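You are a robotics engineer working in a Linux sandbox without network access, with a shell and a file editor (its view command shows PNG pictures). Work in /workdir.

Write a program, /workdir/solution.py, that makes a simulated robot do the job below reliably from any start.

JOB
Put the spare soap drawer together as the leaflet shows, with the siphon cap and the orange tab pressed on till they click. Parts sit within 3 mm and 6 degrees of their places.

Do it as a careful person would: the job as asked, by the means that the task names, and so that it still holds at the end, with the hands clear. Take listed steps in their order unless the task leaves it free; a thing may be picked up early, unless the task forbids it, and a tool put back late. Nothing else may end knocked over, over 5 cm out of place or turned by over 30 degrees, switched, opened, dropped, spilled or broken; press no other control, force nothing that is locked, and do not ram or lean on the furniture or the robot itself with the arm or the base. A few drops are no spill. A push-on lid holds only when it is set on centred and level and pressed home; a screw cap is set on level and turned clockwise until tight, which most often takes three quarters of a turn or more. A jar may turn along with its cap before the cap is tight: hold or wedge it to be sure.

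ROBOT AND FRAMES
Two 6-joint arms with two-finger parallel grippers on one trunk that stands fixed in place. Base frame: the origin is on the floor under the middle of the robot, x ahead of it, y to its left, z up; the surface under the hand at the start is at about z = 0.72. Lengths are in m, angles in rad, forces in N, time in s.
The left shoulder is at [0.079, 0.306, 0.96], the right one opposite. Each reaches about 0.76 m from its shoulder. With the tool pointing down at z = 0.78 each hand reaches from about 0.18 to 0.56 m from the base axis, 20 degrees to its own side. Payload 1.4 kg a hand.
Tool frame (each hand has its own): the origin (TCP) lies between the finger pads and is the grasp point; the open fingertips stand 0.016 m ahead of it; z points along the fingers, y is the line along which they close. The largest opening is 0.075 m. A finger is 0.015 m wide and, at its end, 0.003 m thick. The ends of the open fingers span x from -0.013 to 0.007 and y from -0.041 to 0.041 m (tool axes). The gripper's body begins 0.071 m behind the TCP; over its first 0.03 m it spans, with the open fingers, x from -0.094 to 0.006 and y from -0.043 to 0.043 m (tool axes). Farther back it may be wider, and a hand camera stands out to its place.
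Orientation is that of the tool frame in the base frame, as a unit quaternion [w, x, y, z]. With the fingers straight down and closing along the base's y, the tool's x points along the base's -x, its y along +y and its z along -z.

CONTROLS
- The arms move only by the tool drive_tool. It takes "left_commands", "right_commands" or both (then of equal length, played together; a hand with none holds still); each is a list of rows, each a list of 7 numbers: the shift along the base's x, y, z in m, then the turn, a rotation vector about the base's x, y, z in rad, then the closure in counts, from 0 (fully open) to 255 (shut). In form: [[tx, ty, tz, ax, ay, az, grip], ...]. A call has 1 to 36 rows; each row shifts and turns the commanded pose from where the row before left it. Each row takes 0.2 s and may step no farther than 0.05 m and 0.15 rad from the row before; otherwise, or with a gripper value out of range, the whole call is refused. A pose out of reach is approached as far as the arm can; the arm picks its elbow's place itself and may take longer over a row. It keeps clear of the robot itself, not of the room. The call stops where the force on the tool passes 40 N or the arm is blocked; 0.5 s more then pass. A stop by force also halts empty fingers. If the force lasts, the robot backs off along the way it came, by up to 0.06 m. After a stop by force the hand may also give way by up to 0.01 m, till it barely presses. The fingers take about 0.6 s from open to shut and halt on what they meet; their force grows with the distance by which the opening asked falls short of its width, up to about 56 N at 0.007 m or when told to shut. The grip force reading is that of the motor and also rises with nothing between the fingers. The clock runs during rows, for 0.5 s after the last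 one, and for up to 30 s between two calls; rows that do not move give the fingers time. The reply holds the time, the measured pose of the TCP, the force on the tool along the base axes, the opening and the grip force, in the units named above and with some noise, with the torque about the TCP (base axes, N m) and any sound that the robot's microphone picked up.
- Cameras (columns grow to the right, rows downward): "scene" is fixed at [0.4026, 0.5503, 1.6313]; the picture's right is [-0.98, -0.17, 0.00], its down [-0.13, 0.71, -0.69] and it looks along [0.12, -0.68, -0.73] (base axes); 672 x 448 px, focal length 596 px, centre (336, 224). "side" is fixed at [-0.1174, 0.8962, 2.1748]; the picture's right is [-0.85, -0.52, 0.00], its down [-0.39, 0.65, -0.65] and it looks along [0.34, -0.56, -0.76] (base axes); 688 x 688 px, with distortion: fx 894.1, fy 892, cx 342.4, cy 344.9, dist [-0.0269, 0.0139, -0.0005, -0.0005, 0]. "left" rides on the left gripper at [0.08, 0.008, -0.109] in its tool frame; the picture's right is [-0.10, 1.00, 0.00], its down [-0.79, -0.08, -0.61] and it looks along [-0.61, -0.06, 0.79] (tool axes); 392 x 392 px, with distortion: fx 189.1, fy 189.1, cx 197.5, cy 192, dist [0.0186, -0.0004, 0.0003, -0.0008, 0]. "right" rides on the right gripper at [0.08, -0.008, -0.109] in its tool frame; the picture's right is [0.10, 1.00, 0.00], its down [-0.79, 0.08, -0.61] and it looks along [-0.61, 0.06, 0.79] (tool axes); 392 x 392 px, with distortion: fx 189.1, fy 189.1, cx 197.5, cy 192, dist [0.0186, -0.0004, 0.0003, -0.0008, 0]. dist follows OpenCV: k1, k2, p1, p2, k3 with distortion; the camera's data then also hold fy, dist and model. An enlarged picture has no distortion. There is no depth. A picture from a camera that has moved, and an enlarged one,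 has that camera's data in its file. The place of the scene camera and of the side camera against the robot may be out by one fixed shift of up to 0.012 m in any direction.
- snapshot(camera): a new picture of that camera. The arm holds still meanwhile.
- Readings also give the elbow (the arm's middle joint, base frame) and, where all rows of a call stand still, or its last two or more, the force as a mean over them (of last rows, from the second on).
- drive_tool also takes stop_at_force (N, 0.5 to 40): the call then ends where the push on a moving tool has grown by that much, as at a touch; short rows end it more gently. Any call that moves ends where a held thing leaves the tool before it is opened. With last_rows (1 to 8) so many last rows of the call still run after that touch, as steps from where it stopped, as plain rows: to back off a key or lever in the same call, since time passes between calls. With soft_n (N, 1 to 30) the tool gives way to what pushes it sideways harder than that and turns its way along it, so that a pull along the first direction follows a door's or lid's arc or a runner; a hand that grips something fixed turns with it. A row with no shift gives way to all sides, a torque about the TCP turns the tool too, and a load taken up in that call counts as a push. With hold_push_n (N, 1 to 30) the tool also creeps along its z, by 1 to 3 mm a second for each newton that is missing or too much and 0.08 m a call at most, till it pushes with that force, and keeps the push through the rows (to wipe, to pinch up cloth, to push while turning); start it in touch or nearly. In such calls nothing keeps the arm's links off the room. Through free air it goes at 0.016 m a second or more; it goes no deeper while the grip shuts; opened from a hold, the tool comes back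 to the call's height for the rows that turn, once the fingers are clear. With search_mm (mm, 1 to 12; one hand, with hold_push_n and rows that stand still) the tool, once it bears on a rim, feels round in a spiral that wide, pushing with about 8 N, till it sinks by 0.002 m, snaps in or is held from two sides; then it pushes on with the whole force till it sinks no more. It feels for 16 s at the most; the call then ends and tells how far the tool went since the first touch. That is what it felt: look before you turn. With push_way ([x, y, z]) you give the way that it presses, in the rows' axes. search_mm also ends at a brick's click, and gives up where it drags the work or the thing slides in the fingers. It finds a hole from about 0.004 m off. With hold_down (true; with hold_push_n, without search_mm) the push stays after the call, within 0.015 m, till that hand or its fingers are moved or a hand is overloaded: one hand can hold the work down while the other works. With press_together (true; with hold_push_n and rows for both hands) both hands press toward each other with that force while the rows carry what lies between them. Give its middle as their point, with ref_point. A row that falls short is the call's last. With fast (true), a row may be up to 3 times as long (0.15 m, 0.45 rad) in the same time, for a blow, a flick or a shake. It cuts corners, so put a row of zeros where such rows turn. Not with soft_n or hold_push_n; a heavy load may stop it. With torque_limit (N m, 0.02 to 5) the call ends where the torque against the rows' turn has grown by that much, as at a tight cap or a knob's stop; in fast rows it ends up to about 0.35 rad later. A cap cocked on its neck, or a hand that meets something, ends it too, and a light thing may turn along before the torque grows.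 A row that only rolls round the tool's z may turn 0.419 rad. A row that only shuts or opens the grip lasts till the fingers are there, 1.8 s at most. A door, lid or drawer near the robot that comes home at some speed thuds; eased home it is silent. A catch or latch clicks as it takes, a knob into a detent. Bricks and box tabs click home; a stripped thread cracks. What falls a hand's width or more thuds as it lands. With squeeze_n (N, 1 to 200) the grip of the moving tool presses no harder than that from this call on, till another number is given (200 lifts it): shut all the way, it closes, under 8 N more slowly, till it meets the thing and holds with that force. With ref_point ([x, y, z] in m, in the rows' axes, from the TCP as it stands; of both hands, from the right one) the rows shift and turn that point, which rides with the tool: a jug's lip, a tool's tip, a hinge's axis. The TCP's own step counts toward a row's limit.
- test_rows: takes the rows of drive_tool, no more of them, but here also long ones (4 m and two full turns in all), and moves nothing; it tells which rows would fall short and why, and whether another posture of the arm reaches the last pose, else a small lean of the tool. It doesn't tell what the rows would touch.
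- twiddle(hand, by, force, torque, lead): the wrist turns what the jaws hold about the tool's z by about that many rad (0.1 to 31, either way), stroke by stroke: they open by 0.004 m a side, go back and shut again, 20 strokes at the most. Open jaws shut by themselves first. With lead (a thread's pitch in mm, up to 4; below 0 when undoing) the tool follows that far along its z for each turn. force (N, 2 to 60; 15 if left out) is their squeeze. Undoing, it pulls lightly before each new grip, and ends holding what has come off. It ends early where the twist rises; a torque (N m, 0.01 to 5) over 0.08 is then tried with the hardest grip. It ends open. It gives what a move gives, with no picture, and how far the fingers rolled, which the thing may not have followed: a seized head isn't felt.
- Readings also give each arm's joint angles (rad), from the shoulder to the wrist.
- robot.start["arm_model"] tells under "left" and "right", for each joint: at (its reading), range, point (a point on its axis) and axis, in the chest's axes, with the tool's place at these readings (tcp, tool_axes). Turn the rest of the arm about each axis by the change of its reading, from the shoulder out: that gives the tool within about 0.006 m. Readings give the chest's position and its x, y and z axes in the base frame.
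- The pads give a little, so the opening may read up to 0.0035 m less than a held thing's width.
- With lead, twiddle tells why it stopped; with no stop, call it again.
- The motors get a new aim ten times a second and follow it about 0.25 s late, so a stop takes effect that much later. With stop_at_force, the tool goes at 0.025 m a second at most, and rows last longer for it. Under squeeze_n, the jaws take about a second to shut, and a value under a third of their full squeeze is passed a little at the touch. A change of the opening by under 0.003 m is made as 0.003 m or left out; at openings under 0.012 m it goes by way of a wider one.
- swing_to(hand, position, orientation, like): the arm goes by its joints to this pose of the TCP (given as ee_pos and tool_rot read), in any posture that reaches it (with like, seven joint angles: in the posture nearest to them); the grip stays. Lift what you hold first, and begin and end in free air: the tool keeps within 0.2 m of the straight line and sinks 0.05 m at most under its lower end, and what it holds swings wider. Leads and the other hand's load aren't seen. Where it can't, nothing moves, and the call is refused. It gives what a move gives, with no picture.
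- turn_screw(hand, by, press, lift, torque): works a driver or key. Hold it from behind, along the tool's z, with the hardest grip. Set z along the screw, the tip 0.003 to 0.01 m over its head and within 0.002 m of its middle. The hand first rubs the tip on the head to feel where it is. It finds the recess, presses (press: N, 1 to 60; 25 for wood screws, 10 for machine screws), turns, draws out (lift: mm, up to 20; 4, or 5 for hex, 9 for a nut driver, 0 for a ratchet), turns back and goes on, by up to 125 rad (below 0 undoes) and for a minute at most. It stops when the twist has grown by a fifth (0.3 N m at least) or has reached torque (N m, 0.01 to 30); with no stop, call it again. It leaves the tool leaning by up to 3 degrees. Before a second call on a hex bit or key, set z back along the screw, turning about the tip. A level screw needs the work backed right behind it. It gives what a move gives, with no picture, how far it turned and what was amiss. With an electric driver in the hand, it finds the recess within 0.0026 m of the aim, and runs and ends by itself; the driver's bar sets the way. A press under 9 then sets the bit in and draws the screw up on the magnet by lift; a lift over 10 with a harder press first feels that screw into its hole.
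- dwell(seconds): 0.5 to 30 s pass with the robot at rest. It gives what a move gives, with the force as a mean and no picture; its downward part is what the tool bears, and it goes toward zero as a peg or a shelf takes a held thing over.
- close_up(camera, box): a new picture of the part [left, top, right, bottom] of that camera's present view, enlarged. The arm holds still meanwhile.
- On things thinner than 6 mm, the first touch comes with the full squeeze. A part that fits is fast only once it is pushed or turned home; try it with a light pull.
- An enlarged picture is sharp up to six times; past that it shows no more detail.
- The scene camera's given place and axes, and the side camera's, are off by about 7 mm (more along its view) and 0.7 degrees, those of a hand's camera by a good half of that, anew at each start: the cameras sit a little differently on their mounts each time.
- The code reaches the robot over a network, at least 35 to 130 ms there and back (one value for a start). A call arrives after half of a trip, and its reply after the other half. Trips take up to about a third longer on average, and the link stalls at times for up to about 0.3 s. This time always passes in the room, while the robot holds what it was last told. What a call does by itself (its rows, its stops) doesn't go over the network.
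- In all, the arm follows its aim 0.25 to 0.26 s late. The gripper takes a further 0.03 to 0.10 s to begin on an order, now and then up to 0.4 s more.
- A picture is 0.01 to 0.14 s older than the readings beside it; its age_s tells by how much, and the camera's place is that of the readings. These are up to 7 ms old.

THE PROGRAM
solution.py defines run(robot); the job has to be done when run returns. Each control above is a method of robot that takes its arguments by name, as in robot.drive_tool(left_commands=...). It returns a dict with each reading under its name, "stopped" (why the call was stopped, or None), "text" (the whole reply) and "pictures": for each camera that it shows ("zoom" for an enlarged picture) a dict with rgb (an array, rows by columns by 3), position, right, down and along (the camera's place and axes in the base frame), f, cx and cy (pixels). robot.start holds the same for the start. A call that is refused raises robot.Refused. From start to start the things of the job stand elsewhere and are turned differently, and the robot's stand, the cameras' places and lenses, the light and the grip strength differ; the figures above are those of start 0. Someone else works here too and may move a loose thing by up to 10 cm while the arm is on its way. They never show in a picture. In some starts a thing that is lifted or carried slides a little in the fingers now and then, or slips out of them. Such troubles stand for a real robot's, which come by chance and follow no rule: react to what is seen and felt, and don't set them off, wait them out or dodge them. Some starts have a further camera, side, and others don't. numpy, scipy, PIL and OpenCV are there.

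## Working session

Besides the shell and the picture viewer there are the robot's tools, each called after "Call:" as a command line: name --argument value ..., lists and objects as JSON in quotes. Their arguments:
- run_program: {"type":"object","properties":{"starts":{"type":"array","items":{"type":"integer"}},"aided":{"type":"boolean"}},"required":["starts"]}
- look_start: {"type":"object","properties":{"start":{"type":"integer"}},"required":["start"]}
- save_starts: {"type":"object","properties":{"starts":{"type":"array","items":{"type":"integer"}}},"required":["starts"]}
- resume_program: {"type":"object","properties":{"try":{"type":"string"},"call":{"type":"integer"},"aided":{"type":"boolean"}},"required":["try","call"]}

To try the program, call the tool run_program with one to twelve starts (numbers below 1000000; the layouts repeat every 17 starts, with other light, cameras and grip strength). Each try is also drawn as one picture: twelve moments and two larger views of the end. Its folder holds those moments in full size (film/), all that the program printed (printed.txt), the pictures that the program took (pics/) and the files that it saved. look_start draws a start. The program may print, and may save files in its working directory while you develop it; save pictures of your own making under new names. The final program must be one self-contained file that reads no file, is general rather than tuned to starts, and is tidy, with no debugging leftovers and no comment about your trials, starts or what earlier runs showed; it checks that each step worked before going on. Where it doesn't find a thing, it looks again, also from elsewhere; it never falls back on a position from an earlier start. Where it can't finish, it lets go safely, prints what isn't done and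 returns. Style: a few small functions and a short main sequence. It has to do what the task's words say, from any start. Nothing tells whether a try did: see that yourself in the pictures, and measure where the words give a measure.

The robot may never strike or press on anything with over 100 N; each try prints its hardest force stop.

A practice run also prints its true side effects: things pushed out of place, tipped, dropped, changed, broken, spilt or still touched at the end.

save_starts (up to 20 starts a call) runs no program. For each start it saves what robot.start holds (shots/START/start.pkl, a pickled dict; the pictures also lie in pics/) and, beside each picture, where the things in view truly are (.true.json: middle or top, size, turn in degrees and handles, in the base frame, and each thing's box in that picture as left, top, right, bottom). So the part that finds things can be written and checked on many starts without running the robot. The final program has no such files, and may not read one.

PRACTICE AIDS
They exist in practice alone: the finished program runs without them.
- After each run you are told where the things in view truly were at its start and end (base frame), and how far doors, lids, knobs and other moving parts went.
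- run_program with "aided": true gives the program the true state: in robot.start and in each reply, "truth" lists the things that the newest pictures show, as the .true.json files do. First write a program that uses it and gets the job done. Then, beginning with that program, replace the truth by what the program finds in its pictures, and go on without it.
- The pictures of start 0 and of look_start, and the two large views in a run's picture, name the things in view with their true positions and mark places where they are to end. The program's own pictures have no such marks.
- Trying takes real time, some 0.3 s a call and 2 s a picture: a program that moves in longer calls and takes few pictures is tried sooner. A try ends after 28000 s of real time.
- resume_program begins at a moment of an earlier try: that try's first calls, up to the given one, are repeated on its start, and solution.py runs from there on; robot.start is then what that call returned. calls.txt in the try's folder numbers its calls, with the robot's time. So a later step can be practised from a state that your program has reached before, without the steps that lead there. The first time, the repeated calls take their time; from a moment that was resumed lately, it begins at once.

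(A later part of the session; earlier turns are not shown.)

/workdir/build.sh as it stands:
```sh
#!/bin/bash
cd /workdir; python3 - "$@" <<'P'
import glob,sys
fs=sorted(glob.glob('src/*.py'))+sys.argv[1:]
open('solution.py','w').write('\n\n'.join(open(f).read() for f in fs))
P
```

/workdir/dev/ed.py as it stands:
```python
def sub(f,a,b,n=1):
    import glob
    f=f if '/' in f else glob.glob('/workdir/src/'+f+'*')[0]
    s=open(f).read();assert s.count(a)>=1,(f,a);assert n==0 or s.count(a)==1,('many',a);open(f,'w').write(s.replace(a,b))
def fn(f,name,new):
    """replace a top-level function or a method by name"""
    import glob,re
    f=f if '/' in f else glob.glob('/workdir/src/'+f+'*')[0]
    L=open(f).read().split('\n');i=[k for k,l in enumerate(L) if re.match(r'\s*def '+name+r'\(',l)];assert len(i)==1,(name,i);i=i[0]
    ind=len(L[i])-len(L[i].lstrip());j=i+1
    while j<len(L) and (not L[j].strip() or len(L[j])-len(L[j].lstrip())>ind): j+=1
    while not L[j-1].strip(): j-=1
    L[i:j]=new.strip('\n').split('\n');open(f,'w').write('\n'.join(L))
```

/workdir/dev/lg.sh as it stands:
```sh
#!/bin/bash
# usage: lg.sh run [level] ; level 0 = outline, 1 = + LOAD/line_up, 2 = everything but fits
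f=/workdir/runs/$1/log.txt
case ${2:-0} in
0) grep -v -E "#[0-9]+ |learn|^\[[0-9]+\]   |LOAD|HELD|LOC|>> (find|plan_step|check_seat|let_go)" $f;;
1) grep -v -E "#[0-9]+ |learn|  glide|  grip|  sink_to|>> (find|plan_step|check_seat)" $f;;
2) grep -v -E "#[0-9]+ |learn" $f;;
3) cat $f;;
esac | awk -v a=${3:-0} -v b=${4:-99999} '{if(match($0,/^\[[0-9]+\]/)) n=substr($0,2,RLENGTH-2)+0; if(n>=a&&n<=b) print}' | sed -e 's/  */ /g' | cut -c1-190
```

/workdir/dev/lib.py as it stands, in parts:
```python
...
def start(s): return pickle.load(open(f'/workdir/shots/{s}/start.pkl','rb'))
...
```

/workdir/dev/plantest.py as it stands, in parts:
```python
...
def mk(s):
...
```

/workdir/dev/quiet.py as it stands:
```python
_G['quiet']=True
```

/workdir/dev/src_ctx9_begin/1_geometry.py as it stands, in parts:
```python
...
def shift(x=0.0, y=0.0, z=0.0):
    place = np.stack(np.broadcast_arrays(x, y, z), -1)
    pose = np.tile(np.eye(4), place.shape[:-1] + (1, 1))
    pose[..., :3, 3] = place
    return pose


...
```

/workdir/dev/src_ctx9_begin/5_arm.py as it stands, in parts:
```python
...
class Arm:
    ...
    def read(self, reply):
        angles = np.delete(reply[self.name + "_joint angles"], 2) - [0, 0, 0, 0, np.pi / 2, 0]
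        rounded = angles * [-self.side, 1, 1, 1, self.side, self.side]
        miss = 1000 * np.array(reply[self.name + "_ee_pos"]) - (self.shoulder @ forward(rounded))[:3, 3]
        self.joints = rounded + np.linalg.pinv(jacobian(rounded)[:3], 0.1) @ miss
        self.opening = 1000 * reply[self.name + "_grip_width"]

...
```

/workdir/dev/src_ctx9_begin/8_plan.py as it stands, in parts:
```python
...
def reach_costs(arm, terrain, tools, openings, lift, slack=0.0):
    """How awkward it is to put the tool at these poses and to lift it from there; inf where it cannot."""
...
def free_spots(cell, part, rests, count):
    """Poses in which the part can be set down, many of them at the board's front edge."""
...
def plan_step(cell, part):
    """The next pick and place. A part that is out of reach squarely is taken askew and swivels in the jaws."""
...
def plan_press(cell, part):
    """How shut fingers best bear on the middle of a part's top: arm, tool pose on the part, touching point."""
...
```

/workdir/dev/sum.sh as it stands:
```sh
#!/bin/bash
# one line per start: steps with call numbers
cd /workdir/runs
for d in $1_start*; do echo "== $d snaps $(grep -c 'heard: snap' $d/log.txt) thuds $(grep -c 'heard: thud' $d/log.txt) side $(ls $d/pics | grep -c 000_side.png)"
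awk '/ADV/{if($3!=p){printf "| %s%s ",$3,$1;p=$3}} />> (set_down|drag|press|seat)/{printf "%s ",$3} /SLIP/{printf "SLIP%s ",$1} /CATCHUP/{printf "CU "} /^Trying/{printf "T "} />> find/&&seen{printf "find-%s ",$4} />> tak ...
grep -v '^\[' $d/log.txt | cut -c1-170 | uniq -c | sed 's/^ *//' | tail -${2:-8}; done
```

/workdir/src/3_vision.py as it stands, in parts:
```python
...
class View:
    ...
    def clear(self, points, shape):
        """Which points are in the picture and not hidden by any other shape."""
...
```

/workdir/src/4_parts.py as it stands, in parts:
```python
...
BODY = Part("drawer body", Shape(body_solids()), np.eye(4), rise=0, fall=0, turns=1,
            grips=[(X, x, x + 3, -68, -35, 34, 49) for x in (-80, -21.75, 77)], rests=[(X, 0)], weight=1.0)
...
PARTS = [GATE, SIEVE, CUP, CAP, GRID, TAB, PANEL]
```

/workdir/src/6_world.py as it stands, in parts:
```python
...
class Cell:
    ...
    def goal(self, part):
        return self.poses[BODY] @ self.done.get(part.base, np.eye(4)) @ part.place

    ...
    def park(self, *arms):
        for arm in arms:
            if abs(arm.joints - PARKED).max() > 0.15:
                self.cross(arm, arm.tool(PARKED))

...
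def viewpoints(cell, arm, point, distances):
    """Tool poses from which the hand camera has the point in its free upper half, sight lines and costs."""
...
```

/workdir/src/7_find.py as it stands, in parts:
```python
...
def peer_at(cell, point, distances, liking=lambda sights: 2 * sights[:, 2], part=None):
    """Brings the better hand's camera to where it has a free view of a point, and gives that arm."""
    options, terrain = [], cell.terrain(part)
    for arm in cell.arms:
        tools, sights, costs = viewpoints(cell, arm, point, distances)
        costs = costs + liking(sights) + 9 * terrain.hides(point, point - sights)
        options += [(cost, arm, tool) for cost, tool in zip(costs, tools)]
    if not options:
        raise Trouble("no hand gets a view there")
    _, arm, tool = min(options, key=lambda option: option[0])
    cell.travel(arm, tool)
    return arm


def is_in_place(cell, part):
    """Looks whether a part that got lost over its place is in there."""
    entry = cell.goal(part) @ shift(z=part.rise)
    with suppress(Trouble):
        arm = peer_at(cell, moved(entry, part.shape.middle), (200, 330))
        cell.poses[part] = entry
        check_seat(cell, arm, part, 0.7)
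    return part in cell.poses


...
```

```bash
cd /workdir; cat src/8_plan.py; cat dev/planall.py; dev/lg.sh 033_start69 1 536 640 | cut -c1-150 | grep -v "LOC"
```

```text
# ---------------------------------------------------------------- planning

JAW_ROOM, RELEASE_ROOM = 16.0, 7.0
REGRASP_COST, FAR = 3.0, 680
Step = namedtuple("Step", "part arm grasp width skew spot cost")


@lru_cache(None)
def clear_grasps(part, rescue):
    """The grasps in which the hand keeps off the part itself; those far from its middle cost more."""
    found = []
    for grip in [*part.grips, *part.rescue_grips * rescue]:
        grasps = grasps_on(*grip)
        hulls = np.vstack([hand_hull(round(grasps.widths[0] + room), side) for room, side in ((5, 1), (JAW_ROOM, -1))])
        for points in np.array_split(hulls, 20):
            spots, clear = moved(grasps.poses, points), True
            for solid in part.shape.solids:
                clear &= ~((spots > solid.corners.min(0) - 2.6) & (spots < solid.corners.max(0) + 2.6)).all(2).any(1)
            grasps = some(grasps, clear)
        middle = moved(inv(grasps.poses @ PADS), part.shape.middle)
        depth = moved(inv(grasps.poses), part.shape.corners)[..., 2].min(1)
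        costs = grasps.costs + part.weight * norm(middle, axis=1) / 40
        found.append(some(grasps._replace(costs=costs), (depth > -50) | (part in (BODY, PANEL))))
    return Grasps(*map(np.concatenate, zip(*found)))


def reach_costs(arm, terrain, tools, openings, lift, slack=0.0):
    """How awkward it is to put the tool at these poses and to lift it from there; inf where it cannot."""
    costs = arm.strain(tools, 0.06 - 0.015 * slack) + 0.8 * (1 + tools[..., 2, 2])
    costs[tools[..., 2, 2] > 0.1] = np.inf
    openings = np.broadcast_to(np.minimum(openings, 75), costs.shape)
    for opening in np.unique(openings):
        chosen = np.isfinite(costs) & (openings == opening)
        tightness = terrain.tightness(tools[chosen], hand_hull(round(opening), arm.side), slack)
        costs[chosen] += np.where(arm.room(shift(z=lift) @ tools[chosen]) > 0.02, tightness, np.inf)
    return costs


def seat_costs(cell, arm, part, grasps, headings, slack=0.0):
    """The cost of ending each grasp with the part at its place, with the best heading and fall for it."""
    falls = np.linspace(0, part.fall + slack, 1 + int((part.fall + slack) / 3))
    terrain, tools = cell.terrain(part), (cell.goal(part) @ headings)[:, None] @ grasps.poses
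    costs, fall = np.full(tools.shape[:2], np.inf), np.zeros(tools.shape[:2])
    able = tools[..., 2, 2] < 0.1
    costs[able] = arm.strain(shift(z=part.rise + part.apron + 10) @ tools[able], 0.06 - 0.015 * slack) / 2
    able = np.isfinite(costs)
    openings = np.broadcast_to(grasps.widths + RELEASE_ROOM, able.shape)[able]
    ends = reach_costs(arm, terrain, shift(z=falls)[:, None] @ tools[able], openings, 0, slack) + falls[:, None] / 15
    costs[able] += ends.min(0)
    fall[able] = falls[ends.argmin(0)]
    best = costs.argmin(0)
    return costs.min(0), headings[best], fall[best, np.arange(len(best))]


def swivelled(tools, angle):
    """Tool poses turned about the upright through the finger pads."""
    pads = shift(*np.moveaxis((tools @ PADS)[..., :3, 3], -1, 0))
    return pads @ turn(Z, angle) @ inv(pads) @ tools


def varied(grasps, costs):
    """The cheapest grasp of each kind of approach."""
    order = np.argsort(costs)[:np.isfinite(costs).sum()]
    kinds = np.round(grasps.poses[order, :3, 1:3] * 7).reshape(-1, 6)
    return order[np.unique(kinds, axis=0, return_index=True)[1]]


def spot_costs(cell, part, spots):
    """How badly each pose suits for setting the part down: inf unless it is on the board with room around it."""
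    terrain, points = cell.terrain(part), moved(spots, part.shape.points[::9])
    foot = moved(spots, part.shape.corners)[..., 2].min(1)
    free = (terrain.under(points, 1).min(1) == 0) & (terrain.under(points, 16).max(1) == 0) & (abs(foot) < 0.1)
    brink = (abs(points[..., :2] - [0, -60]) - [320, 70]).max((1, 2)).clip(0) / 100
    crowded = (terrain.under(points, 70).max(1) > 20) | (abs(points[..., 0]).min(1) < 100)
    topples = (spots[:, 2, 2] > 0.9) & (part is GATE)
    sooner = [cell.poses[other][:3, 3] for other in PARTS[:PARTS.index(part)] if other in cell.poses]
    in_the_way = sum((200 - norm(points - place, axis=2).min(1)).clip(0) / 100 for place in sooner[:1])
    return np.where(free, brink + 0.5 * crowded + 20 * topples + in_the_way, np.inf)


def free_spots(cell, part, rests, count):
    """Poses in which the part can be set down, many of them at the board's front edge."""
    found = []
    for rest in rests:
        x, y, yaw = cell.rng.uniform([-400, -280, -np.pi], [400, 90, np.pi], (8 * count, 3)).T
        outline = moved(turn(Z, yaw) @ rest, part.shape.corners)
        spots = shift(x, np.maximum(y, -226 + 30 * (part is CAP) - outline[..., 1].min(1))) @ turn(Z, yaw) @ rest
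        found.append(spots[spot_costs(cell, part, spots) < np.inf][:count])
    return np.concatenate(found)


def grounded(part, pose):
    """The pose with the part's lowest point on the board, if it is about there."""
    foot = moved(pose, part.shape.corners)[:, 2].min()
    return shift(z=-foot * (abs(foot) < 4.5)) @ pose


def pick_costs(cell, part, grasps, skew=0.0, without=None):
    """For each arm and grasp, how awkward it is to take the part; more so unseen, or as it has failed before."""
    pose, terrain = grounded(part, cell.poses[part]), cell.terrain(part, without)
    tools, middle = swivelled(pose @ grasps.poses, skew), moved(pose, part.shape.middle)
    failures = sum(norm(gap(tool, tools) / np.repeat([8, 0.25], 3), axis=1) < 1 for tool in cell.failed_grasps)
    return np.array([grasps.costs + 2 * failures + 3 * terrain.hides(middle, (tools @ arm.mount)[:, :3, 3])
                     + reach_costs(arm, terrain, tools, grasps.widths + JAW_ROOM, 35) for arm in cell.arms])


def sure_seat_costs(cell, arm, part, grasps):
    """Seat costs that also count how it would go if the part swung a little in the jaws."""
    costs = seat_costs(cell, arm, part, grasps, part.symmetries)[0]
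    able = some(grasps, costs < np.inf)
    for swing in DEG * np.array([-10, -5, 5, 10] if part is GATE else [-5, 5]):
        swung = able._replace(poses=able.poses @ twisted(PADS, [0, 0, 0, 0, swing, 0]))
        costs[costs < np.inf] += 1.2 * (seat_costs(cell, arm, part, swung, part.symmetries, 3)[0] > 7)
    return costs


def plan_move(cell, part, pose):
    """The step that takes a part in the easiest way that also suits this pose for it, if there is one."""
    grasps = clear_grasps(part, part.tipped(cell.poses[part]))
    costs = pick_costs(cell, part, grasps) + [arm.strain(pose @ grasps.poses) for arm in cell.arms]
    side, k = np.unravel_index(costs.argmin(), costs.shape)
    if costs.min() < np.inf:
        return Step(part, cell.arms[side], grasps.poses[k], grasps.widths[k], 0, pose, costs.min())


def plan_pull(cell, part):
    """Frees the drawer body's way and draws it nearer if the part's place is too far; and back before the panel."""
    body = cell.poses[BODY]
    if part is PANEL and norm(body[:2, 3]) > 18:
        return plan_move(cell, BODY, np.eye(4))
    if body[1, 3] < -50 or min(norm((cell.goal(part) - arm.base)[:2, 3]) for arm in cell.arms) < FAR:
        return None
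    way = shift(y=np.arange(-20, -73 - body[1, 3], -5)) @ body
    for other, pose in cell.poses.items():
        if other is not BODY:
            way = way[Terrain([(other.shape.solids, pose)]).clearance(way, BODY.shape.points, 7) > 0]
            if len(way) == 0:
                return plan_move(cell, other, shift(z=30) @ pose)
    return plan_move(cell, BODY, way[-1])


def plan_clearing(cell, part):
    """The step that takes a neighbour away if the part is much harder to get at for it."""
    grasps = clear_grasps(part, part.tipped(cell.poses[part]))
    cost = min(pick_costs(cell, part, grasps).min(), 99)
    for other, pose in cell.poses.items():
        if cost > 4 and other not in (part, BODY) and pick_costs(cell, part, grasps, 0, other).min() < cost - 2.5:
            return plan_move(cell, other, shift(z=30) @ pose)


def plan_step(cell, part):
    """The next pick and place. A part that is out of reach squarely is taken askew and swivels in the jaws."""
    grasps = clear_grasps(part, part.tipped(cell.poses[part]))
    seats = np.array([sure_seat_costs(cell, arm, part, grasps) for arm in cell.arms])
    for skew in DEG * np.array([0, 12, -12, 24, -24, 36, -36]):
        picks = pick_costs(cell, part, grasps, skew)
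        costs, spots = picks + seats, np.full(seats.shape, None)
        if costs.min() > picks.min() + seats.min() + REGRASP_COST:
            add_detours(cell, part, grasps, picks, seats, costs, spots)
        side, k = np.unravel_index(costs.argmin(), costs.shape)
        if costs.min() < np.inf:
            return Step(part, cell.arms[side], grasps.poses[k], grasps.widths[k], skew, spots[side, k], costs.min())
    raise Trouble(f"no hand gets the {part.name} to its place")


def add_detours(cell, part, grasps, picks, seats, costs, first_spots):
    """Enters in `costs` and `first_spots` where it pays to set the part down, once or more, and take it anew."""
    tipped, terrain = part.tipped(cell.poses[part]), cell.terrain(part)
    rests = part.rests[1:] if part is GATE else part.rests[:None if tipped else 1]
    spots = free_spots(cell, part, rests, 200 if tipped else 600)
    chosen = []
    for rest in rests:
        tips = moved(rest @ grasps.poses, [(x, 0, FINGER[-1, 0]) for x in FINGER[-1, 1:3]])[..., 2].min(1)
        lying_costs = grasps.costs + np.where(tips > 1.7, 3 / tips.clip(1.2, 8) ** 1.5, np.inf)
        chosen += [varied(grasps, row + lying_costs) for row in [*picks, *seats, *[0] * tipped]]
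    chosen = np.unique(np.concatenate(chosen))
    poses, openings = grasps.poses[chosen], grasps.widths[chosen] + JAW_ROOM
    holds = np.array([np.vstack([reach_costs(arm, terrain, batch[:, None] @ poses, openings, 35, slack=-0.5)
                                 for batch in np.array_split(spots, 30)]) for arm in cell.arms])
    onward, stops = seats[:, chosen], REGRASP_COST + spot_costs(cell, part, spots)
    for _ in range(4):
        from_spot = (holds + grasps.costs[chosen] + onward[:, None]).min((0, 2))
        via = holds + (from_spot + stops)[:, None]
        onward = np.minimum(onward, via.min(1))
    for side, k in zip(*np.nonzero(onward < seats[:, chosen])):
        costs[side, chosen[k]] = picks[side, chosen[k]] + onward[side, k]
        first_spots[side, chosen[k]] = spots[via[side, :, k].argmin()]


def plan_press(cell, part):
    """How shut fingers best bear on the middle of a part's top: arm, tool pose on the part, touching point."""
    top = moved(cell.poses[part], [0, 0, part.shape.corners[:, 2].max()])
    heading, tilt, roll = cell.rng.uniform([-np.pi, 0, -np.pi], [np.pi, 80 * DEG, np.pi], (40000, 3)).T
    tools = shift(*top) @ turn(Z, heading) @ turn(X, tilt) @ turn(Z, roll) @ TOOL_DOWN @ shift(z=-FINGER[-1, 0])
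    corners = moved(tools, [(x, y, FINGER[-1, 0]) for x in FINGER[-1, 1:3] for y in (-3, 3)])
    sunk = top[2] - corners[..., 2]
    weights = np.exp(2 * (sunk - sunk.max(1, keepdims=True)))[..., None]
    touch = (corners * weights).sum(1) / weights.sum(1)
    tools = shift(top[0] - touch[:, 0], top[1] - touch[:, 1], sunk.max(1)) @ tools
    terrain, levers = cell.terrain(part), norm((tools @ inv(WRIST_TO_TOOL))[:, :2, 3] - top[:2], axis=1)
    costs = np.array([reach_costs(arm, terrain, shift(z=-3) @ tools, 0, 25) for arm in cell.arms])
    costs += tilt ** 2 / 2 + (levers / 110) ** 2
    side, k = np.unravel_index(costs.argmin(), costs.shape)
    if costs.min() == np.inf:
        raise Trouble(f"no hand gets at the top of the {part.name}")
    return cell.arms[side], inv(cell.poses[part]) @ tools[k], inv(tools[k]) @ shift(*top)
exec(open('/workdir/dev/plantest.py').read())
import resource
for s in map(int,sys.argv[1:]):
    cell=mk(s);o=[]
    for p in PARTS:
        for _ in range(5):
            st=plan_pull(cell,p) or plan_clearing(cell,p)
            if not st: break
            if st.part is BODY: cell.poses[BODY]=st.spot;o.append('PULL %s%d x%d c%.1f %d'%(st.arm.name[0],np.arccos(-st.grasp[2,2])/DEG,st.grasp[0,3],st.cost,st.spot[1,3]));continue
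            sp=free_spots(cell,st.part,st.part.rests[:1],400);c=reach_costs(st.arm,cell.terrain(st.part),sp@st.grasp,st.width+7,25,3)+4*spot_costs(cell,st.part,sp)
            cell.poses[st.part]=sp[c.argmin()];o.append('CLEAR '+st.part.name)
        o.append(chain(cell,p))
        cell.poses[p]=cell.goal(p)
        if p.clicks:
            try: a,t,_=plan_press(cell,p);o[-1]+=' P%d'%(np.arccos(-t[2,2])/DEG)
            except Trouble: o[-1]+=' PFAIL'
        cell.done[p]=inv(cell.poses[BODY])@cell.poses.pop(p)
    print(s,*o,sep='|',flush=True)
[536] << check_seat grid MISFIT [-0.5 -1.2 0.4 -0.1 0.1 0.1]
[536] ADV tab t=2300
[538] << plan_step right tilt 53 w 28.0 cost 5.7 None q [ 0.35 0.75 2.01 -0.1 -0.88 -0.94]
[538] >> take
[554] HELD f451 0.89/0.91/0.91 0.89 52 [ 0.1 -0.1 0.1 0. 0. -0. ] open 27.5 
[554] >> seat right
[556] HELD f452 0.89/0.89/0.89 0.89 52 [ 0.1 0. 0.1 -0. 0.1 0. ] open 27.5 
[559] HELD+ f460 0.71/0.75/0.76 0.76 170 [-0.7 0.1 0.1 0. 1.4 0.3] open 27.5 
[559] LOAD tab vs entry [-3.2 0.1 25.2 -1.5 0.3 0.6]
[565] line_up calls 5 miss 0.36 h 0.6 q [ 0.58 1.28 0.71 0.19 -0.42 -0.23]
[569] HELD+ f467 0.73/0.82/0.78 0.82 122 [ 0.7 0.2 0.1 -0. -1. 0.6] open 27.5 
[569] LOAD tab vs entry [-0.3 2.4 1.9 1.1 0.2 0.1]
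[574] line_up calls 5 miss 0.53 h 12.4 q [ 0.58 1.28 0.67 0.24 -0.42 -0.24]
[576] CATCHUP [-6.74 1.66 -0.58] [ 0.01 0.05 -1.23 0.18 0.02 -0.01]
[577] HELD f468 0.91/0.91/0.91 0.91 52 [ 0. -0.1 -0.1 0. -0.1 -0. ] open 27.5 
[580] HELD+ f475 0.82/0.82/0.83 0.83 191 [-0.3 -0. 0. 0. -0.1 0. ] open 27.5 
[580] LOAD tab vs entry [-3.7 6.6 21.6 1.9 1.1 0.2]
[585] line_up calls 4 miss 0.59 h 4.8 q [ 0.58 1.3 0.65 0.25 -0.42 -0.23]
[587] CATCHUP [-3.17 0.56 -0.49] [ 0.03 0.05 -0.7 0.3 -0. 0. ]
[588] HELD f476 0.86/0.45/0.63 0.86 39 [ 0. -0. -0.1 0. -0.1 -0. ] open 27.5 
[591] HELD+ f483 0.85/0.82/0.81 0.85 156 [ 0. -0. 0. -0. -0. 0.] open 27.5 
[591] LOAD tab vs entry [-1.8 2.7 7.1 0.6 0.1 0.6]
[599] line_up calls 8 miss 1.19 h 6.2 q [ 0.58 1.29 0.66 0.23 -0.42 -0.24]
[600] HELD f484 0.79/0.85/0.85 0.85 35 [ 0.2 -0. -0.3 0. -0.4 -0. ] open 27.5 
[603] HELD+ f491 0.77/0.77/0.84 0.84 172 [-0.7 0.1 0.2 0.5 -1.9 1.1] open 27.5 
[603] LOAD tab vs entry [-2.2 2.6 7.7 3.2 1. 1.3]
Trying again: the tab has swung in the fingers.
[603] ADV tab t=2501
[603] >> set_down right
[608] HELD f494 0.81/0.77/0.77 0.86 52 [ 0.5 -0. 0. -0.2 2.4 0. ] open 27.5 
[613] >> let_go right
[618] << plan_step right tilt 54 w 28.0 cost 6.0 None q [ 0.12 0.92 1.78 -0.56 0.15 0.2 ]
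[618] >> take
[638] HELD f507 0.90/0.90/0.90 0.90 44 [ 0. 0. 0.1 0. 0. -0. ] open 27.2 
[638] >> seat right
[640] HELD f508 0.91/0.91/0.91 0.91 44 [ 0. 0. -0. 0. 0. -0.] open 27.2 
```

```bash
cd /workdir && cat > /tmp/t.py <<'P'
exec(open('/workdir/dev/plantest.py').read())
import tracemalloc
tracemalloc.start()
def wrap(n):
    f=globals()[n]
    def w(*a,**k):
        tracemalloc.reset_peak();b=tracemalloc.get_traced_memory()[0];r=f(*a,**k);p=(tracemalloc.get_traced_memory()[1]-b)/1e6
        M[n]=max(M.get(n,0),round(p));return r
    globals()[n]=w
M={}
for n in('clear_grasps','seat_costs','reach_costs','free_spots','plan_press','viewpoints','grasps_on'): wrap(n)
cell=mk(1)
for p in PARTS:
    M.clear()
    try: plan_step(cell,p)
    except Trouble as e: print(e)
    free_spots(cell,p,p.rests,400)
    cell.poses[p]=cell.goal(p)
    try: plan_press(cell,p)
    except Trouble as e: print(e)
    viewpoints(cell,cell.arms[0],np.zeros(3),(200,400))
    cell.done[p]=inv(cell.poses[BODY])@cell.poses.pop(p);print(p.name,M,tracemalloc.get_traced_memory()[0]/1e6)
P
python3 /tmp/t.py
```

```text
gate {'grasps_on': 20, 'clear_grasps': 32, 'reach_costs': 36, 'seat_costs': 44, 'free_spots': 33, 'plan_press': 75, 'viewpoints': 26} 5.134601
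sieve {'grasps_on': 20, 'clear_grasps': 46, 'reach_costs': 45, 'seat_costs': 57, 'free_spots': 47, 'plan_press': 75, 'viewpoints': 26} 7.659676
cup {'grasps_on': 20, 'clear_grasps': 47, 'reach_costs': 34, 'seat_costs': 42, 'free_spots': 45, 'plan_press': 75, 'viewpoints': 26} 8.855456
cap {'grasps_on': 12, 'clear_grasps': 20, 'reach_costs': 279, 'seat_costs': 383, 'free_spots': 30, 'plan_press': 75, 'viewpoints': 26} 10.893234
grid {'grasps_on': 20, 'clear_grasps': 19, 'reach_costs': 33, 'seat_costs': 39, 'free_spots': 47, 'plan_press': 75, 'viewpoints': 26} 11.180227
no hand gets the tab to its place
tab {'grasps_on': 20, 'clear_grasps': 34, 'reach_costs': 32, 'seat_costs': 48, 'free_spots': 32, 'plan_press': 75, 'viewpoints': 26} 14.628514
panel {'grasps_on': 20, 'clear_grasps': 22, 'reach_costs': 35, 'seat_costs': 37, 'free_spots': 48, 'plan_press': 75, 'viewpoints': 26} 14.784535
```

```bash
cd /workdir && python3 - <<'P'
exec(open('dev/ed.py').read())
sub('8','''    ends = reach_costs(arm, terrain, shift(z=falls)[:, None] @ tools[able], openings, 0, slack) + falls[:, None] / 15
''','''    ends = np.array([reach_costs(arm, terrain, shift(z=z) @ tools[able], openings, 0, slack) + z / 15 for z in falls])
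''')
sub('9','''    for arm in cell.arms:
        with suppress(Trouble):
            cell.park(arm)''','''    with suppress(Trouble):
        cell.park(*cell.arms)''')
P
echo noside: $(for d in shots/* runs/03[23]*; do [ -f $d/pics/000_side.png ] || echo $d; done); echo side: $(for d in shots/*; do [ -f $d/pics/000_side.png ] && basename $d; done | wc -l); ./build.sh dev/debug.py dev/quiet.py; python3 -c "import solution"; df -h /workdir | tail -1; du -sh runs
```

```text
noside:
side: 45
/dev/vda        252G  9.2G   72G  12% /
7.4G	runs
```

Call:
run_program --starts '[77,78,87,72,73,75,76,80,81,82]' --aided true

```text
start 77: the program ran to its end; ended at 1295 s after 635 calls; force stops 0; side effects: none; picture: runs/036_start77/film.png
truly, at the start (base frame, m): liquid gate middle [0.415, 0.258, 0.759], turned -3.0 degrees; powder sieve middle [0.448, 0.173, 0.76], turned -42.0 degrees; softener cup middle [0.551, -0.233, 0.757], turned 119.0 degrees; softener grid middle [0.431, -0.285, 0.74], turned 100.0 degrees; drawer front panel middle [0.542, 0.272, 0.763], turned 69.0 degrees; siphon cap middle [0.537, 0.137, 0.737], turned -109.0 degrees; release tab middle [0.399, -0.014, 0.736], turned 179.0 degrees; soap drawer board middle [0.512, 0.032, 0.732], turned -93.0 degrees; soap drawer body middle [0.572, 0.029, 0.758], turned -93.0 degrees
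truly, at the end (base frame, m): liquid gate middle [0.595, 0.077, 0.763], turned 87.0 degrees; powder sieve middle [0.635, -0.031, 0.764], turned -94.0 degrees; softener cup middle [0.541, 0.024, 0.761], turned -93.0 degrees; softener grid middle [0.541, 0.024, 0.795], turned 87.0 degrees; drawer front panel middle [0.479, 0.034, 0.765], turned -93.0 degrees; release tab middle [0.633, 0.019, 0.786], turned -93.0 degrees

start 78: the program ran to its end; ended at 1181 s after 545 calls; force stops 0; side effects: none; picture: runs/036_start78/film.png
truly, at the start (base frame, m): liquid gate middle [0.389, 0.216, 0.759], turned -10.0 degrees; powder sieve middle [0.367, 0.314, 0.76], turned -63.0 degrees; softener cup middle [0.453, -0.217, 0.757], turned 62.0 degrees; softener grid middle [0.277, -0.425, 0.737], turned 71.0 degrees; drawer front panel middle [0.522, 0.282, 0.763], turned 100.0 degrees; siphon cap middle [0.379, 0.109, 0.737], turned -59.0 degrees; release tab middle [0.346, -0.13, 0.736], turned 139.0 degrees; soap drawer board middle [0.461, -0.019, 0.732], turned -100.0 degrees; soap drawer body middle [0.52, -0.029, 0.758], turned -100.0 degrees
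truly, at the end (base frame, m): liquid gate middle [0.547, 0.017, 0.763], turned 80.0 degrees; powder sieve middle [0.576, -0.096, 0.764], turned -100.0 degrees; softener cup middle [0.488, -0.031, 0.761], turned -100.0 degrees; softener grid middle [0.488, -0.031, 0.795], turned -100.0 degrees; drawer front panel middle [0.428, -0.014, 0.765], turned -100.0 degrees; release tab middle [0.579, -0.046, 0.786], turned 80.0 degrees

start 87: the program ran to its end; ended at 1244 s after 557 calls; force stops 0; side effects: none; picture: runs/036_start87/film.png
truly, at the start (base frame, m): liquid gate middle [0.456, 0.194, 0.759], turned -11.0 degrees; powder sieve middle [0.657, 0.25, 0.76], turned 99.0 degrees; softener cup middle [0.528, -0.263, 0.757], turned -5.0 degrees; softener grid middle [0.38, -0.42, 0.74], turned -88.0 degrees; drawer front panel middle [0.616, 0.077, 0.763], turned -176.0 degrees; siphon cap middle [0.467, -0.193, 0.737], turned 63.0 degrees; release tab middle [0.335, -0.158, 0.736], turned 93.0 degrees; soap drawer board middle [0.521, -0.043, 0.732], turned -101.0 degrees; soap drawer body middle [0.58, -0.055, 0.758], turned -101.0 degrees
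truly, at the end (base frame, m): liquid gate middle [0.609, -0.009, 0.763], turned -101.0 degrees; powder sieve middle [0.634, -0.122, 0.764], turned 79.0 degrees; softener cup middle [0.549, -0.056, 0.761], turned -101.0 degrees; softener grid middle [0.549, -0.056, 0.795], turned -101.0 degrees; drawer front panel middle [0.489, -0.037, 0.765], turned -101.0 degrees; release tab middle [0.639, -0.073, 0.786], turned 79.0 degrees

start 72: the program ran to its end; ended at 1032 s after 502 calls; force stops 0; side effects: none; picture: runs/036_start72/film.png
truly, at the start (base frame, m): liquid gate middle [0.347, 0.318, 0.759], turned 9.0 degrees; powder sieve middle [0.295, 0.393, 0.76], turned -63.0 degrees; softener cup middle [0.554, -0.282, 0.757], turned -163.0 degrees; softener grid middle [0.438, -0.281, 0.74], turned 136.0 degrees; drawer front panel middle [0.525, 0.363, 0.763], turned 82.0 degrees; siphon cap middle [0.594, -0.164, 0.737], turned -7.0 degrees; release tab middle [0.537, -0.031, 0.736], turned 36.0 degrees; soap drawer board middle [0.489, 0.117, 0.732], turned -81.0 degrees; soap drawer body middle [0.548, 0.126, 0.758], turned -81.0 degrees
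truly, at the end (base frame, m): liquid gate middle [0.56, 0.178, 0.763], turned -81.0 degrees; powder sieve middle [0.622, 0.081, 0.764], turned 98.0 degrees; softener cup middle [0.52, 0.116, 0.761], turned -81.0 degrees; softener grid middle [0.52, 0.116, 0.795], turned 99.0 degrees; drawer front panel middle [0.456, 0.113, 0.765], turned -82.0 degrees; release tab middle [0.61, 0.129, 0.786], turned 99.0 degrees; soap drawer board middle [0.489, 0.117, 0.732], turned -81.0 degrees; soap drawer body middle [0.548, 0.126, 0.758], turned -81.0 degrees

start 73: the program ran to its end; ended at 1790 s after 850 calls; force stops 0; side effects: none; picture: runs/036_start73/film.png
truly, at the start (base frame, m): liquid gate middle [0.459, 0.148, 0.759], turned 13.0 degrees; powder sieve middle [0.506, 0.03, 0.76], turned -54.0 degrees; softener cup middle [0.454, -0.053, 0.757], turned -169.0 degrees; softener grid middle [0.541, -0.409, 0.74], turned 154.0 degrees; drawer front panel middle [0.542, 0.238, 0.763], turned -77.0 degrees; siphon cap middle [0.743, -0.269, 0.737], turned 51.0 degrees; release tab middle [0.617, -0.16, 0.736], turned 64.0 degrees
truly, at the end (base frame, m): liquid gate middle [0.671, 0.023, 0.764], turned 104.0 degrees; powder sieve middle [0.742, -0.067, 0.765], turned -76.0 degrees; softener cup middle [0.637, -0.043, 0.762], turned -76.0 degrees; softener grid middle [0.637, -0.043, 0.796], turned 104.0 degrees; drawer front panel middle [0.574, -0.052, 0.767], turned -76.0 degrees; release tab middle [0.726, -0.021, 0.786], turned 104.0 degrees

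start 75: the program ran to its end; ended at 1586 s after 736 calls; force stops 0; side effects: none; picture: runs/036_start75/film.png
truly, at the start (base frame, m): liquid gate middle [0.413, 0.263, 0.759], turned 9.0 degrees; powder sieve middle [0.452, 0.143, 0.76], turned 84.0 degrees; softener cup middle [0.522, -0.299, 0.757], turned -148.0 degrees; softener grid middle [0.438, -0.06, 0.74], turned -142.0 degrees; drawer front panel middle [0.583, 0.273, 0.763], turned -106.0 degrees; siphon cap middle [0.466, 0.034, 0.737], turned -160.0 degrees; release tab middle [0.593, -0.19, 0.736], turned 52.0 degrees; soap drawer board middle [0.557, 0.064, 0.732], turned -81.0 degrees; soap drawer body middle [0.617, 0.074, 0.758], turned -81.0 degrees
truly, at the end (base frame, m): liquid gate middle [0.619, 0.122, 0.764], turned 99.0 degrees; powder sieve middle [0.681, 0.025, 0.765], turned -81.0 degrees; softener cup middle [0.578, 0.059, 0.762], turned -81.0 degrees; softener grid middle [0.578, 0.059, 0.796], turned -81.0 degrees; drawer front panel middle [0.515, 0.056, 0.767], turned -81.0 degrees; siphon cap middle [0.594, 0.062, 0.763], turned 30.0 degrees; release tab middle [0.669, 0.073, 0.786], turned 99.0 degrees

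start 76: the program ran to its end; ended at 1384 s after 642 calls; force stops 0; side effects: none; picture: runs/036_start76/film.png
truly, at the start (base frame, m): liquid gate middle [0.46, 0.171, 0.759], turned -5.0 degrees; powder sieve middle [0.635, 0.273, 0.76], turned -141.0 degrees; softener cup middle [0.452, -0.299, 0.757], turned 118.0 degrees; softener grid middle [0.553, -0.339, 0.74], turned -14.0 degrees; drawer front panel middle [0.647, 0.144, 0.763], turned 177.0 degrees; siphon cap middle [0.372, -0.458, 0.737], turned -104.0 degrees; release tab middle [0.426, -0.071, 0.736], turned -20.0 degrees
truly, at the end (base frame, m): liquid gate middle [0.635, -0.014, 0.763], turned -95.0 degrees; powder sieve middle [0.673, -0.123, 0.764], turned -95.0 degrees; softener cup middle [0.581, -0.066, 0.761], turned -94.0 degrees; softener grid middle [0.58, -0.066, 0.795], turned -94.0 degrees; drawer front panel middle [0.518, -0.055, 0.765], turned -95.0 degrees; siphon cap middle [0.597, -0.067, 0.762], turned -70.0 degrees; release tab middle [0.672, -0.073, 0.786], turned -95.0 degrees

start 80: the program ran to its end; ended at 1142 s after 507 calls; force stops 0; side effects: none; picture: runs/036_start80/film.png
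truly, at the start (base frame, m): liquid gate middle [0.366, 0.251, 0.759], turned 3.0 degrees; powder sieve middle [0.327, 0.352, 0.76], turned -144.0 degrees; softener cup middle [0.542, -0.141, 0.757], turned 76.0 degrees; softener grid middle [0.524, -0.31, 0.74], turned -162.0 degrees; drawer front panel middle [0.51, 0.352, 0.763], turned 106.0 degrees; siphon cap middle [0.359, -0.04, 0.737], turned 93.0 degrees; release tab middle [0.31, 0.057, 0.734], turned 91.0 degrees
truly, at the end (base frame, m): liquid gate middle [0.563, 0.091, 0.763], turned -87.0 degrees; powder sieve middle [0.616, -0.013, 0.764], turned -87.0 degrees; softener cup middle [0.516, 0.033, 0.761], turned -87.0 degrees; softener grid middle [0.516, 0.033, 0.795], turned -87.0 degrees; drawer front panel middle [0.453, 0.035, 0.765], turned -87.0 degrees; release tab middle [0.608, 0.037, 0.786], turned -87.0 degrees

start 81: the program ran to its end; ended at 1469 s after 689 calls; force stops 0; side effects: none; picture: runs/036_start81/film.png
truly, at the start (base frame, m): liquid gate middle [0.519, 0.142, 0.759], turned -12.0 degrees; powder sieve middle [0.503, 0.013, 0.76], turned -113.0 degrees; softener cup middle [0.472, -0.232, 0.757], turned -175.0 degrees; softener grid middle [0.511, -0.456, 0.74], turned 92.0 degrees; drawer front panel middle [0.554, 0.298, 0.763], turned 18.0 degrees; siphon cap middle [0.551, 0.054, 0.737], turned 162.0 degrees; release tab middle [0.426, -0.076, 0.736], turned -98.0 degrees
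truly, at the end (base frame, m): liquid gate middle [0.67, -0.064, 0.763], turned -102.0 degrees; powder sieve middle [0.694, -0.177, 0.764], turned -102.0 degrees; softener cup middle [0.61, -0.108, 0.761], turned -102.0 degrees; softener grid middle [0.61, -0.109, 0.795], turned 78.0 degrees; drawer front panel middle [0.55, -0.089, 0.765], turned -102.0 degrees; release tab middle [0.699, -0.128, 0.786], turned -102.0 degrees

start 82: the program ran to its end; ended at 1520 s after 730 calls; force stops 0; side effects: none; picture: runs/036_start82/film.png
truly, at the start (base frame, m): liquid gate middle [0.497, 0.073, 0.759], turned -4.0 degrees; powder sieve middle [0.455, -0.045, 0.76], turned 117.0 degrees; softener cup middle [0.577, -0.447, 0.757], turned -98.0 degrees; softener grid middle [0.594, -0.377, 0.74], turned 86.0 degrees; drawer front panel middle [0.517, 0.219, 0.763], turned -165.0 degrees; siphon cap middle [0.628, -0.323, 0.737], turned 24.0 degrees; release tab middle [0.399, -0.371, 0.734], turned -124.0 degrees
truly, at the end (base frame, m): liquid gate middle [0.675, -0.11, 0.763], turned -94.0 degrees; powder sieve middle [0.715, -0.218, 0.764], turned 86.0 degrees; softener cup middle [0.622, -0.162, 0.761], turned -94.0 degrees; softener grid middle [0.623, -0.162, 0.795], turned 86.0 degrees; drawer front panel middle [0.56, -0.151, 0.765], turned -94.0 degrees; release tab middle [0.714, -0.168, 0.786], turned -94.0 degrees
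```

```bash
cd /workdir; dev/sum.sh 036
```

```text
== 036_start72 snaps 2 thuds 0 side 1
| gate[33] seat | sieve[102] seat | cup[150] seat | cap[210] set_down seat press | grid[313] seat | tab[361] seat CU press | panel[433] seat 
1 real 2078 s, cpu 253, 502 calls, 339 MB
== 036_start73 snaps 2 thuds 0 side 1
| gate[34] seat | sieve[127] drag find-drawer set_down SLIP[175] T find-sieve drag find-drawer set_down CU seat CU | cup[302] seat | cap[348] set_down CU seat press | grid[451] seat | tab[492] T find-tab find-tab T find-tab T T set_down seat press | panel[692] drag find-drawer T set_down T find-panel seat 
1 Trying again: the part slipped out of the fingers.
1 Trying again: the tab is not where it was.
2 Trying again: something was moved meanwhile.
1 Trying again: the fingers do not get round the tab.
1 Trying again: the panel is not to be seen in the hand.
1 Trying again: the panel is not where it was.
1 real 3679 s, cpu 406, 850 calls, 340 MB
== 036_start75 snaps 2 thuds 0 side 1
| gate[36] seat | sieve[111] drag find-drawer set_down set_down drag find-drawer CU seat | cup[282] seat CU | cap[354] seat SLIP[373] T find-cap set_down seat press | grid[478] seat | tab[518] seat press | panel[586] drag find-drawer SLIP[643] T find-panel set_down seat 
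2 Trying again: the part slipped out of the fingers.
1 real 3333 s, cpu 388, 736 calls, 337 MB
== 036_start76 snaps 2 thuds 0 side 1
| gate[36] seat | sieve[113] set_down seat CU | cup[198] set_down seat | cap[278] seat CU press | grid[364] seat CU | tab[440] seat press | panel[523] set_down CU seat press 
1 real 2732 s, cpu 275, 642 calls, 334 MB
== 036_start77 snaps 2 thuds 0 side 1
| gate[34] seat | sieve[115] seat | cup[180] set_down seat | cap[262] set_down T find-cap set_down seat press | grid[455] seat | tab[501] seat press | panel[579] seat 
1 Trying again: the cap is not where it was.
1 real 2701 s, cpu 330, 635 calls, 335 MB
== 036_start78 snaps 2 thuds 0 side 1
| gate[35] seat CU | sieve[175] seat | cup[217] set_down seat | cap[289] seat press | grid[363] seat | tab[410] seat press | panel[487] CU seat CU 
1 real 2456 s, cpu 372, 545 calls, 345 MB
== 036_start80 snaps 2 thuds 0 side 1
| gate[34] seat CU | sieve[92] seat CU | cup[133] find-cup T set_down CU seat | cap[220] seat press | grid[307] seat CU | tab[371] set_down seat press | panel[461] seat 
1 Trying again: something was moved meanwhile.
1 real 2277 s, cpu 231, 507 calls, 331 MB
== 036_start81 snaps 2 thuds 1 side 1
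| gate[35] seat | sieve[106] seat | cup[167] seat SLIP[188] T find-cup seat SLIP[218] T find-cup set_down seat | cap[369] set_down seat CU press | grid[486] seat | tab[529] seat press | panel[594] seat CU CU 
2 Trying again: the part slipped out of the fingers.
1 real 3228 s, cpu 502, 689 calls, 343 MB
== 036_start82 snaps 2 thuds 0 side 1
| gate[36] seat | sieve[140] seat CU | cup[196] seat CU | cap[273] set_down seat press | grid[416] seat CU | tab[466] seat CU CU press | panel[617] set_down seat CU 
1 real 3204 s, cpu 353, 730 calls, 335 MB
== 036_start87 snaps 2 thuds 0 side 1
| gate[36] seat | sieve[112] set_down seat | cup[204] seat | cap[274] set_down seat press | grid[381] seat | tab[423] seat press | panel[505] seat 
1 real 2575 s, cpu 296, 557 calls, 345 MB
```

```bash
cd /workdir; dev/lg.sh 036_start73 1 492 800 | cut -c1-150 | grep -v "LOC\|HELD+\|line_up\|LOAD\|bear\|ADV"; echo; dev/lg.sh 036_start81 1 167 300 | cut -c1-150 | grep -v "LOC\|line_up\|bear\|ADV"
```

```text
[492] << check_seat grid MISFIT [-0.5 -0.6 0.4 -0.2 -0.1 -0. ]
[494] << plan_step right tilt 32 w 38.0 cost 8.3 [ 168.11 -103.89 0. ] q [0.15 1.18 0.92 0.65 0.48 0.84]
[494] >> take
Trying again: the tab is not where it was.
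[516] << find tab [ 133.63 -145.53 13.49] err [ 0.22 -65.47 6.49] -0.3
[516] << plan_step right tilt 48 w 28.0 cost 6.5 None q [ 0.31 0.82 1.81 -0.25 -0.47 -0.58]
[516] >> take
[533] << find tab [ 133.68 -145.54 12.59] err [ 0.27 -65.48 5.59] 179.7
Trying again: something was moved meanwhile.
[535] << plan_step right tilt 15 w 28.0 cost 13.3 [ 276.41 -161.01 14. ] q [ 0.22 1.05 1.13 0.7 -0.14 -0.64]
[535] >> take
[550] << find tab [ 133.31 -145.33 12.67] err [ -0.1 -65.27 5.67] -0.2
Trying again: something was moved meanwhile.
[552] << plan_step right tilt 48 w 28.0 cost 6.5 None q [ 0.31 0.82 1.82 -0.26 -0.46 -0.58]
[552] >> take
Trying again: the fingers do not get round the tab.
[588] << plan_step right tilt 15 w 28.0 cost 7.9 [ 181.36 -117.55 0. ] q [ 0.21 1.05 1.15 0.66 -0.12 -0.64]
[588] >> take
[608] HELD f461 0.77/0.87/0.87 0.87 74 [-0.4 -0. 0.6 -0. 1. 0.2] open 27.3 
[608] >> set_down right
[612] HELD f464 0.89/0.87/0.86 0.89 76 [ 0. 0. -0. -0. 0. -0.] open 27.3 
[617] >> let_go right
[622] << plan_step right tilt 48 w 28.0 cost 2.7 None q [ 0.15 0.84 1.84 -0.42 -0.11 -0.18]
[622] >> take
[636] HELD f475 0.80/0.87/0.64 0.87 54 [ 0.1 -0. -0.1 0. -0.5 0. ] open 27.3 
[636] >> seat right
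[638] HELD f476 0.88/0.83/0.58 0.88 54 [-0. -0. 0.1 0. 0. 0. ] open 27.3 
[652] HELD f484 0.53/0.70/0.68 0.84 43 [ 0.2 0. -2.7 -0.1 1.2 -0. ] open 27.3 
[659] HELD f492 0.84/0.81/0.57 0.84 21 [-0. 0. -0.1 -0. 0. -0. ] open 27.3 
[662] >> let_go right
[668] << check_seat tab MISFIT [ 0.1 -0. 1.6 0. -0.3 0.7]
[670] >> press tab
[686] TEXT ['heard: snap']
[692] << check_seat tab MISFIT [ 0.2 0.2 0.4 -0.7 0.3 -0.1]
[694] >> check_heading panel
[697] >> take
[708] >> drag right
[713] >> let_go right
[721] << find drawer body [-1.46 -8.81 30.28] err [-1.46 -8.81 0.28] 1.4
[723] << plan_step left tilt 66 w 14.0 cost 3.3 None q [ 0.18 0.91 1.51 0.59 -1.17 -1.42]
[723] >> take
[739] HELD f541 0.27/0.33/0.37 0.38 150 [ 0.1 0.1 -1.6 -0.5 -0.7 -0.2] open 13.8 REJECTED
Trying again: the panel is not to be seen in the hand.
[739] >> set_down left
[744] HELD f543 0.37/0.80/0.62 0.80 149 [-0.5 0.4 -0. 0.1 2.1 -0.6] open 13.5 
[749] >> let_go left
[754] >> check_heading panel
[758] << plan_step left tilt 66 w 14.0 cost 3.2 None q [ 0.07 0.89 1.71 -0.45 -0.81 -0.43]
[758] >> take
Trying again: the panel is not where it was.
[787] << find panel [-263.76 16.29 33.74] err [ -2.29 -13.86 -0.26] 1.4
[787] >> check_heading panel
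[790] << plan_step left tilt 66 w 14.0 cost 3.4 None q [ 0.11 0.86 1.76 -0.44 -0.83 -0.46]
[790] >> take

[167] << check_seat sieve MISFIT [-0.1 0.4 0.1 -0.1 0.1 0.1]
[169] >> check_heading cup
[172] << plan_step left tilt 54 w 48.8 cost 2.6 None q [-0.81 1.23 0.89 0.15 -0.51 -0.46]
[172] >> take
[186] HELD f161 0.79/0.79/0.79 0.79 158 [-0. -0.1 -0. 0. 0. 0.1] open 48.5 
[186] >> seat left
[188] TEXT ['heard: thud', 'stopped in row 11 (left hand): the held thing left the tool; the commanded pose is now the measured one']
[188] SLIP cup [100.89 -78.59 90.04]
Trying again: the part slipped out of the fingers.
[197] << find cup [121.68 -94.51 28.94] err [ 0.52 -0.65 -0.06] -0.6
[197] >> check_heading cup
[199] << plan_step right tilt 35 w 48.8 cost 2.3 None q [ 0.33 0.88 1.37 0.79 -0.63 -1.45]
[199] >> take
[216] HELD f184 0.81/0.83/0.83 0.83 307 [ 0. 0. -0.1 0.6 -0.1 -0.2] open 48.5 
[216] >> seat right
[218] TEXT ['stopped in row 6 (right hand): the held thing left the tool; the commanded pose is now the measured one']
[218] SLIP cup [103.15 -84.71 81.64]
Trying again: the part slipped out of the fingers.
[284] << find cup [ 134.6 -132.1 24.45] err [ 0.44 -1.13 0.45] 167.7
[284] >> check_heading cup
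[291] << plan_step right tilt 39 w 56.0 cost 6.4 [264.78 -49.16 44.9 ] q [ 0.54 0.94 1.66 0.54 -0.7 1.53]
[291] >> take
```

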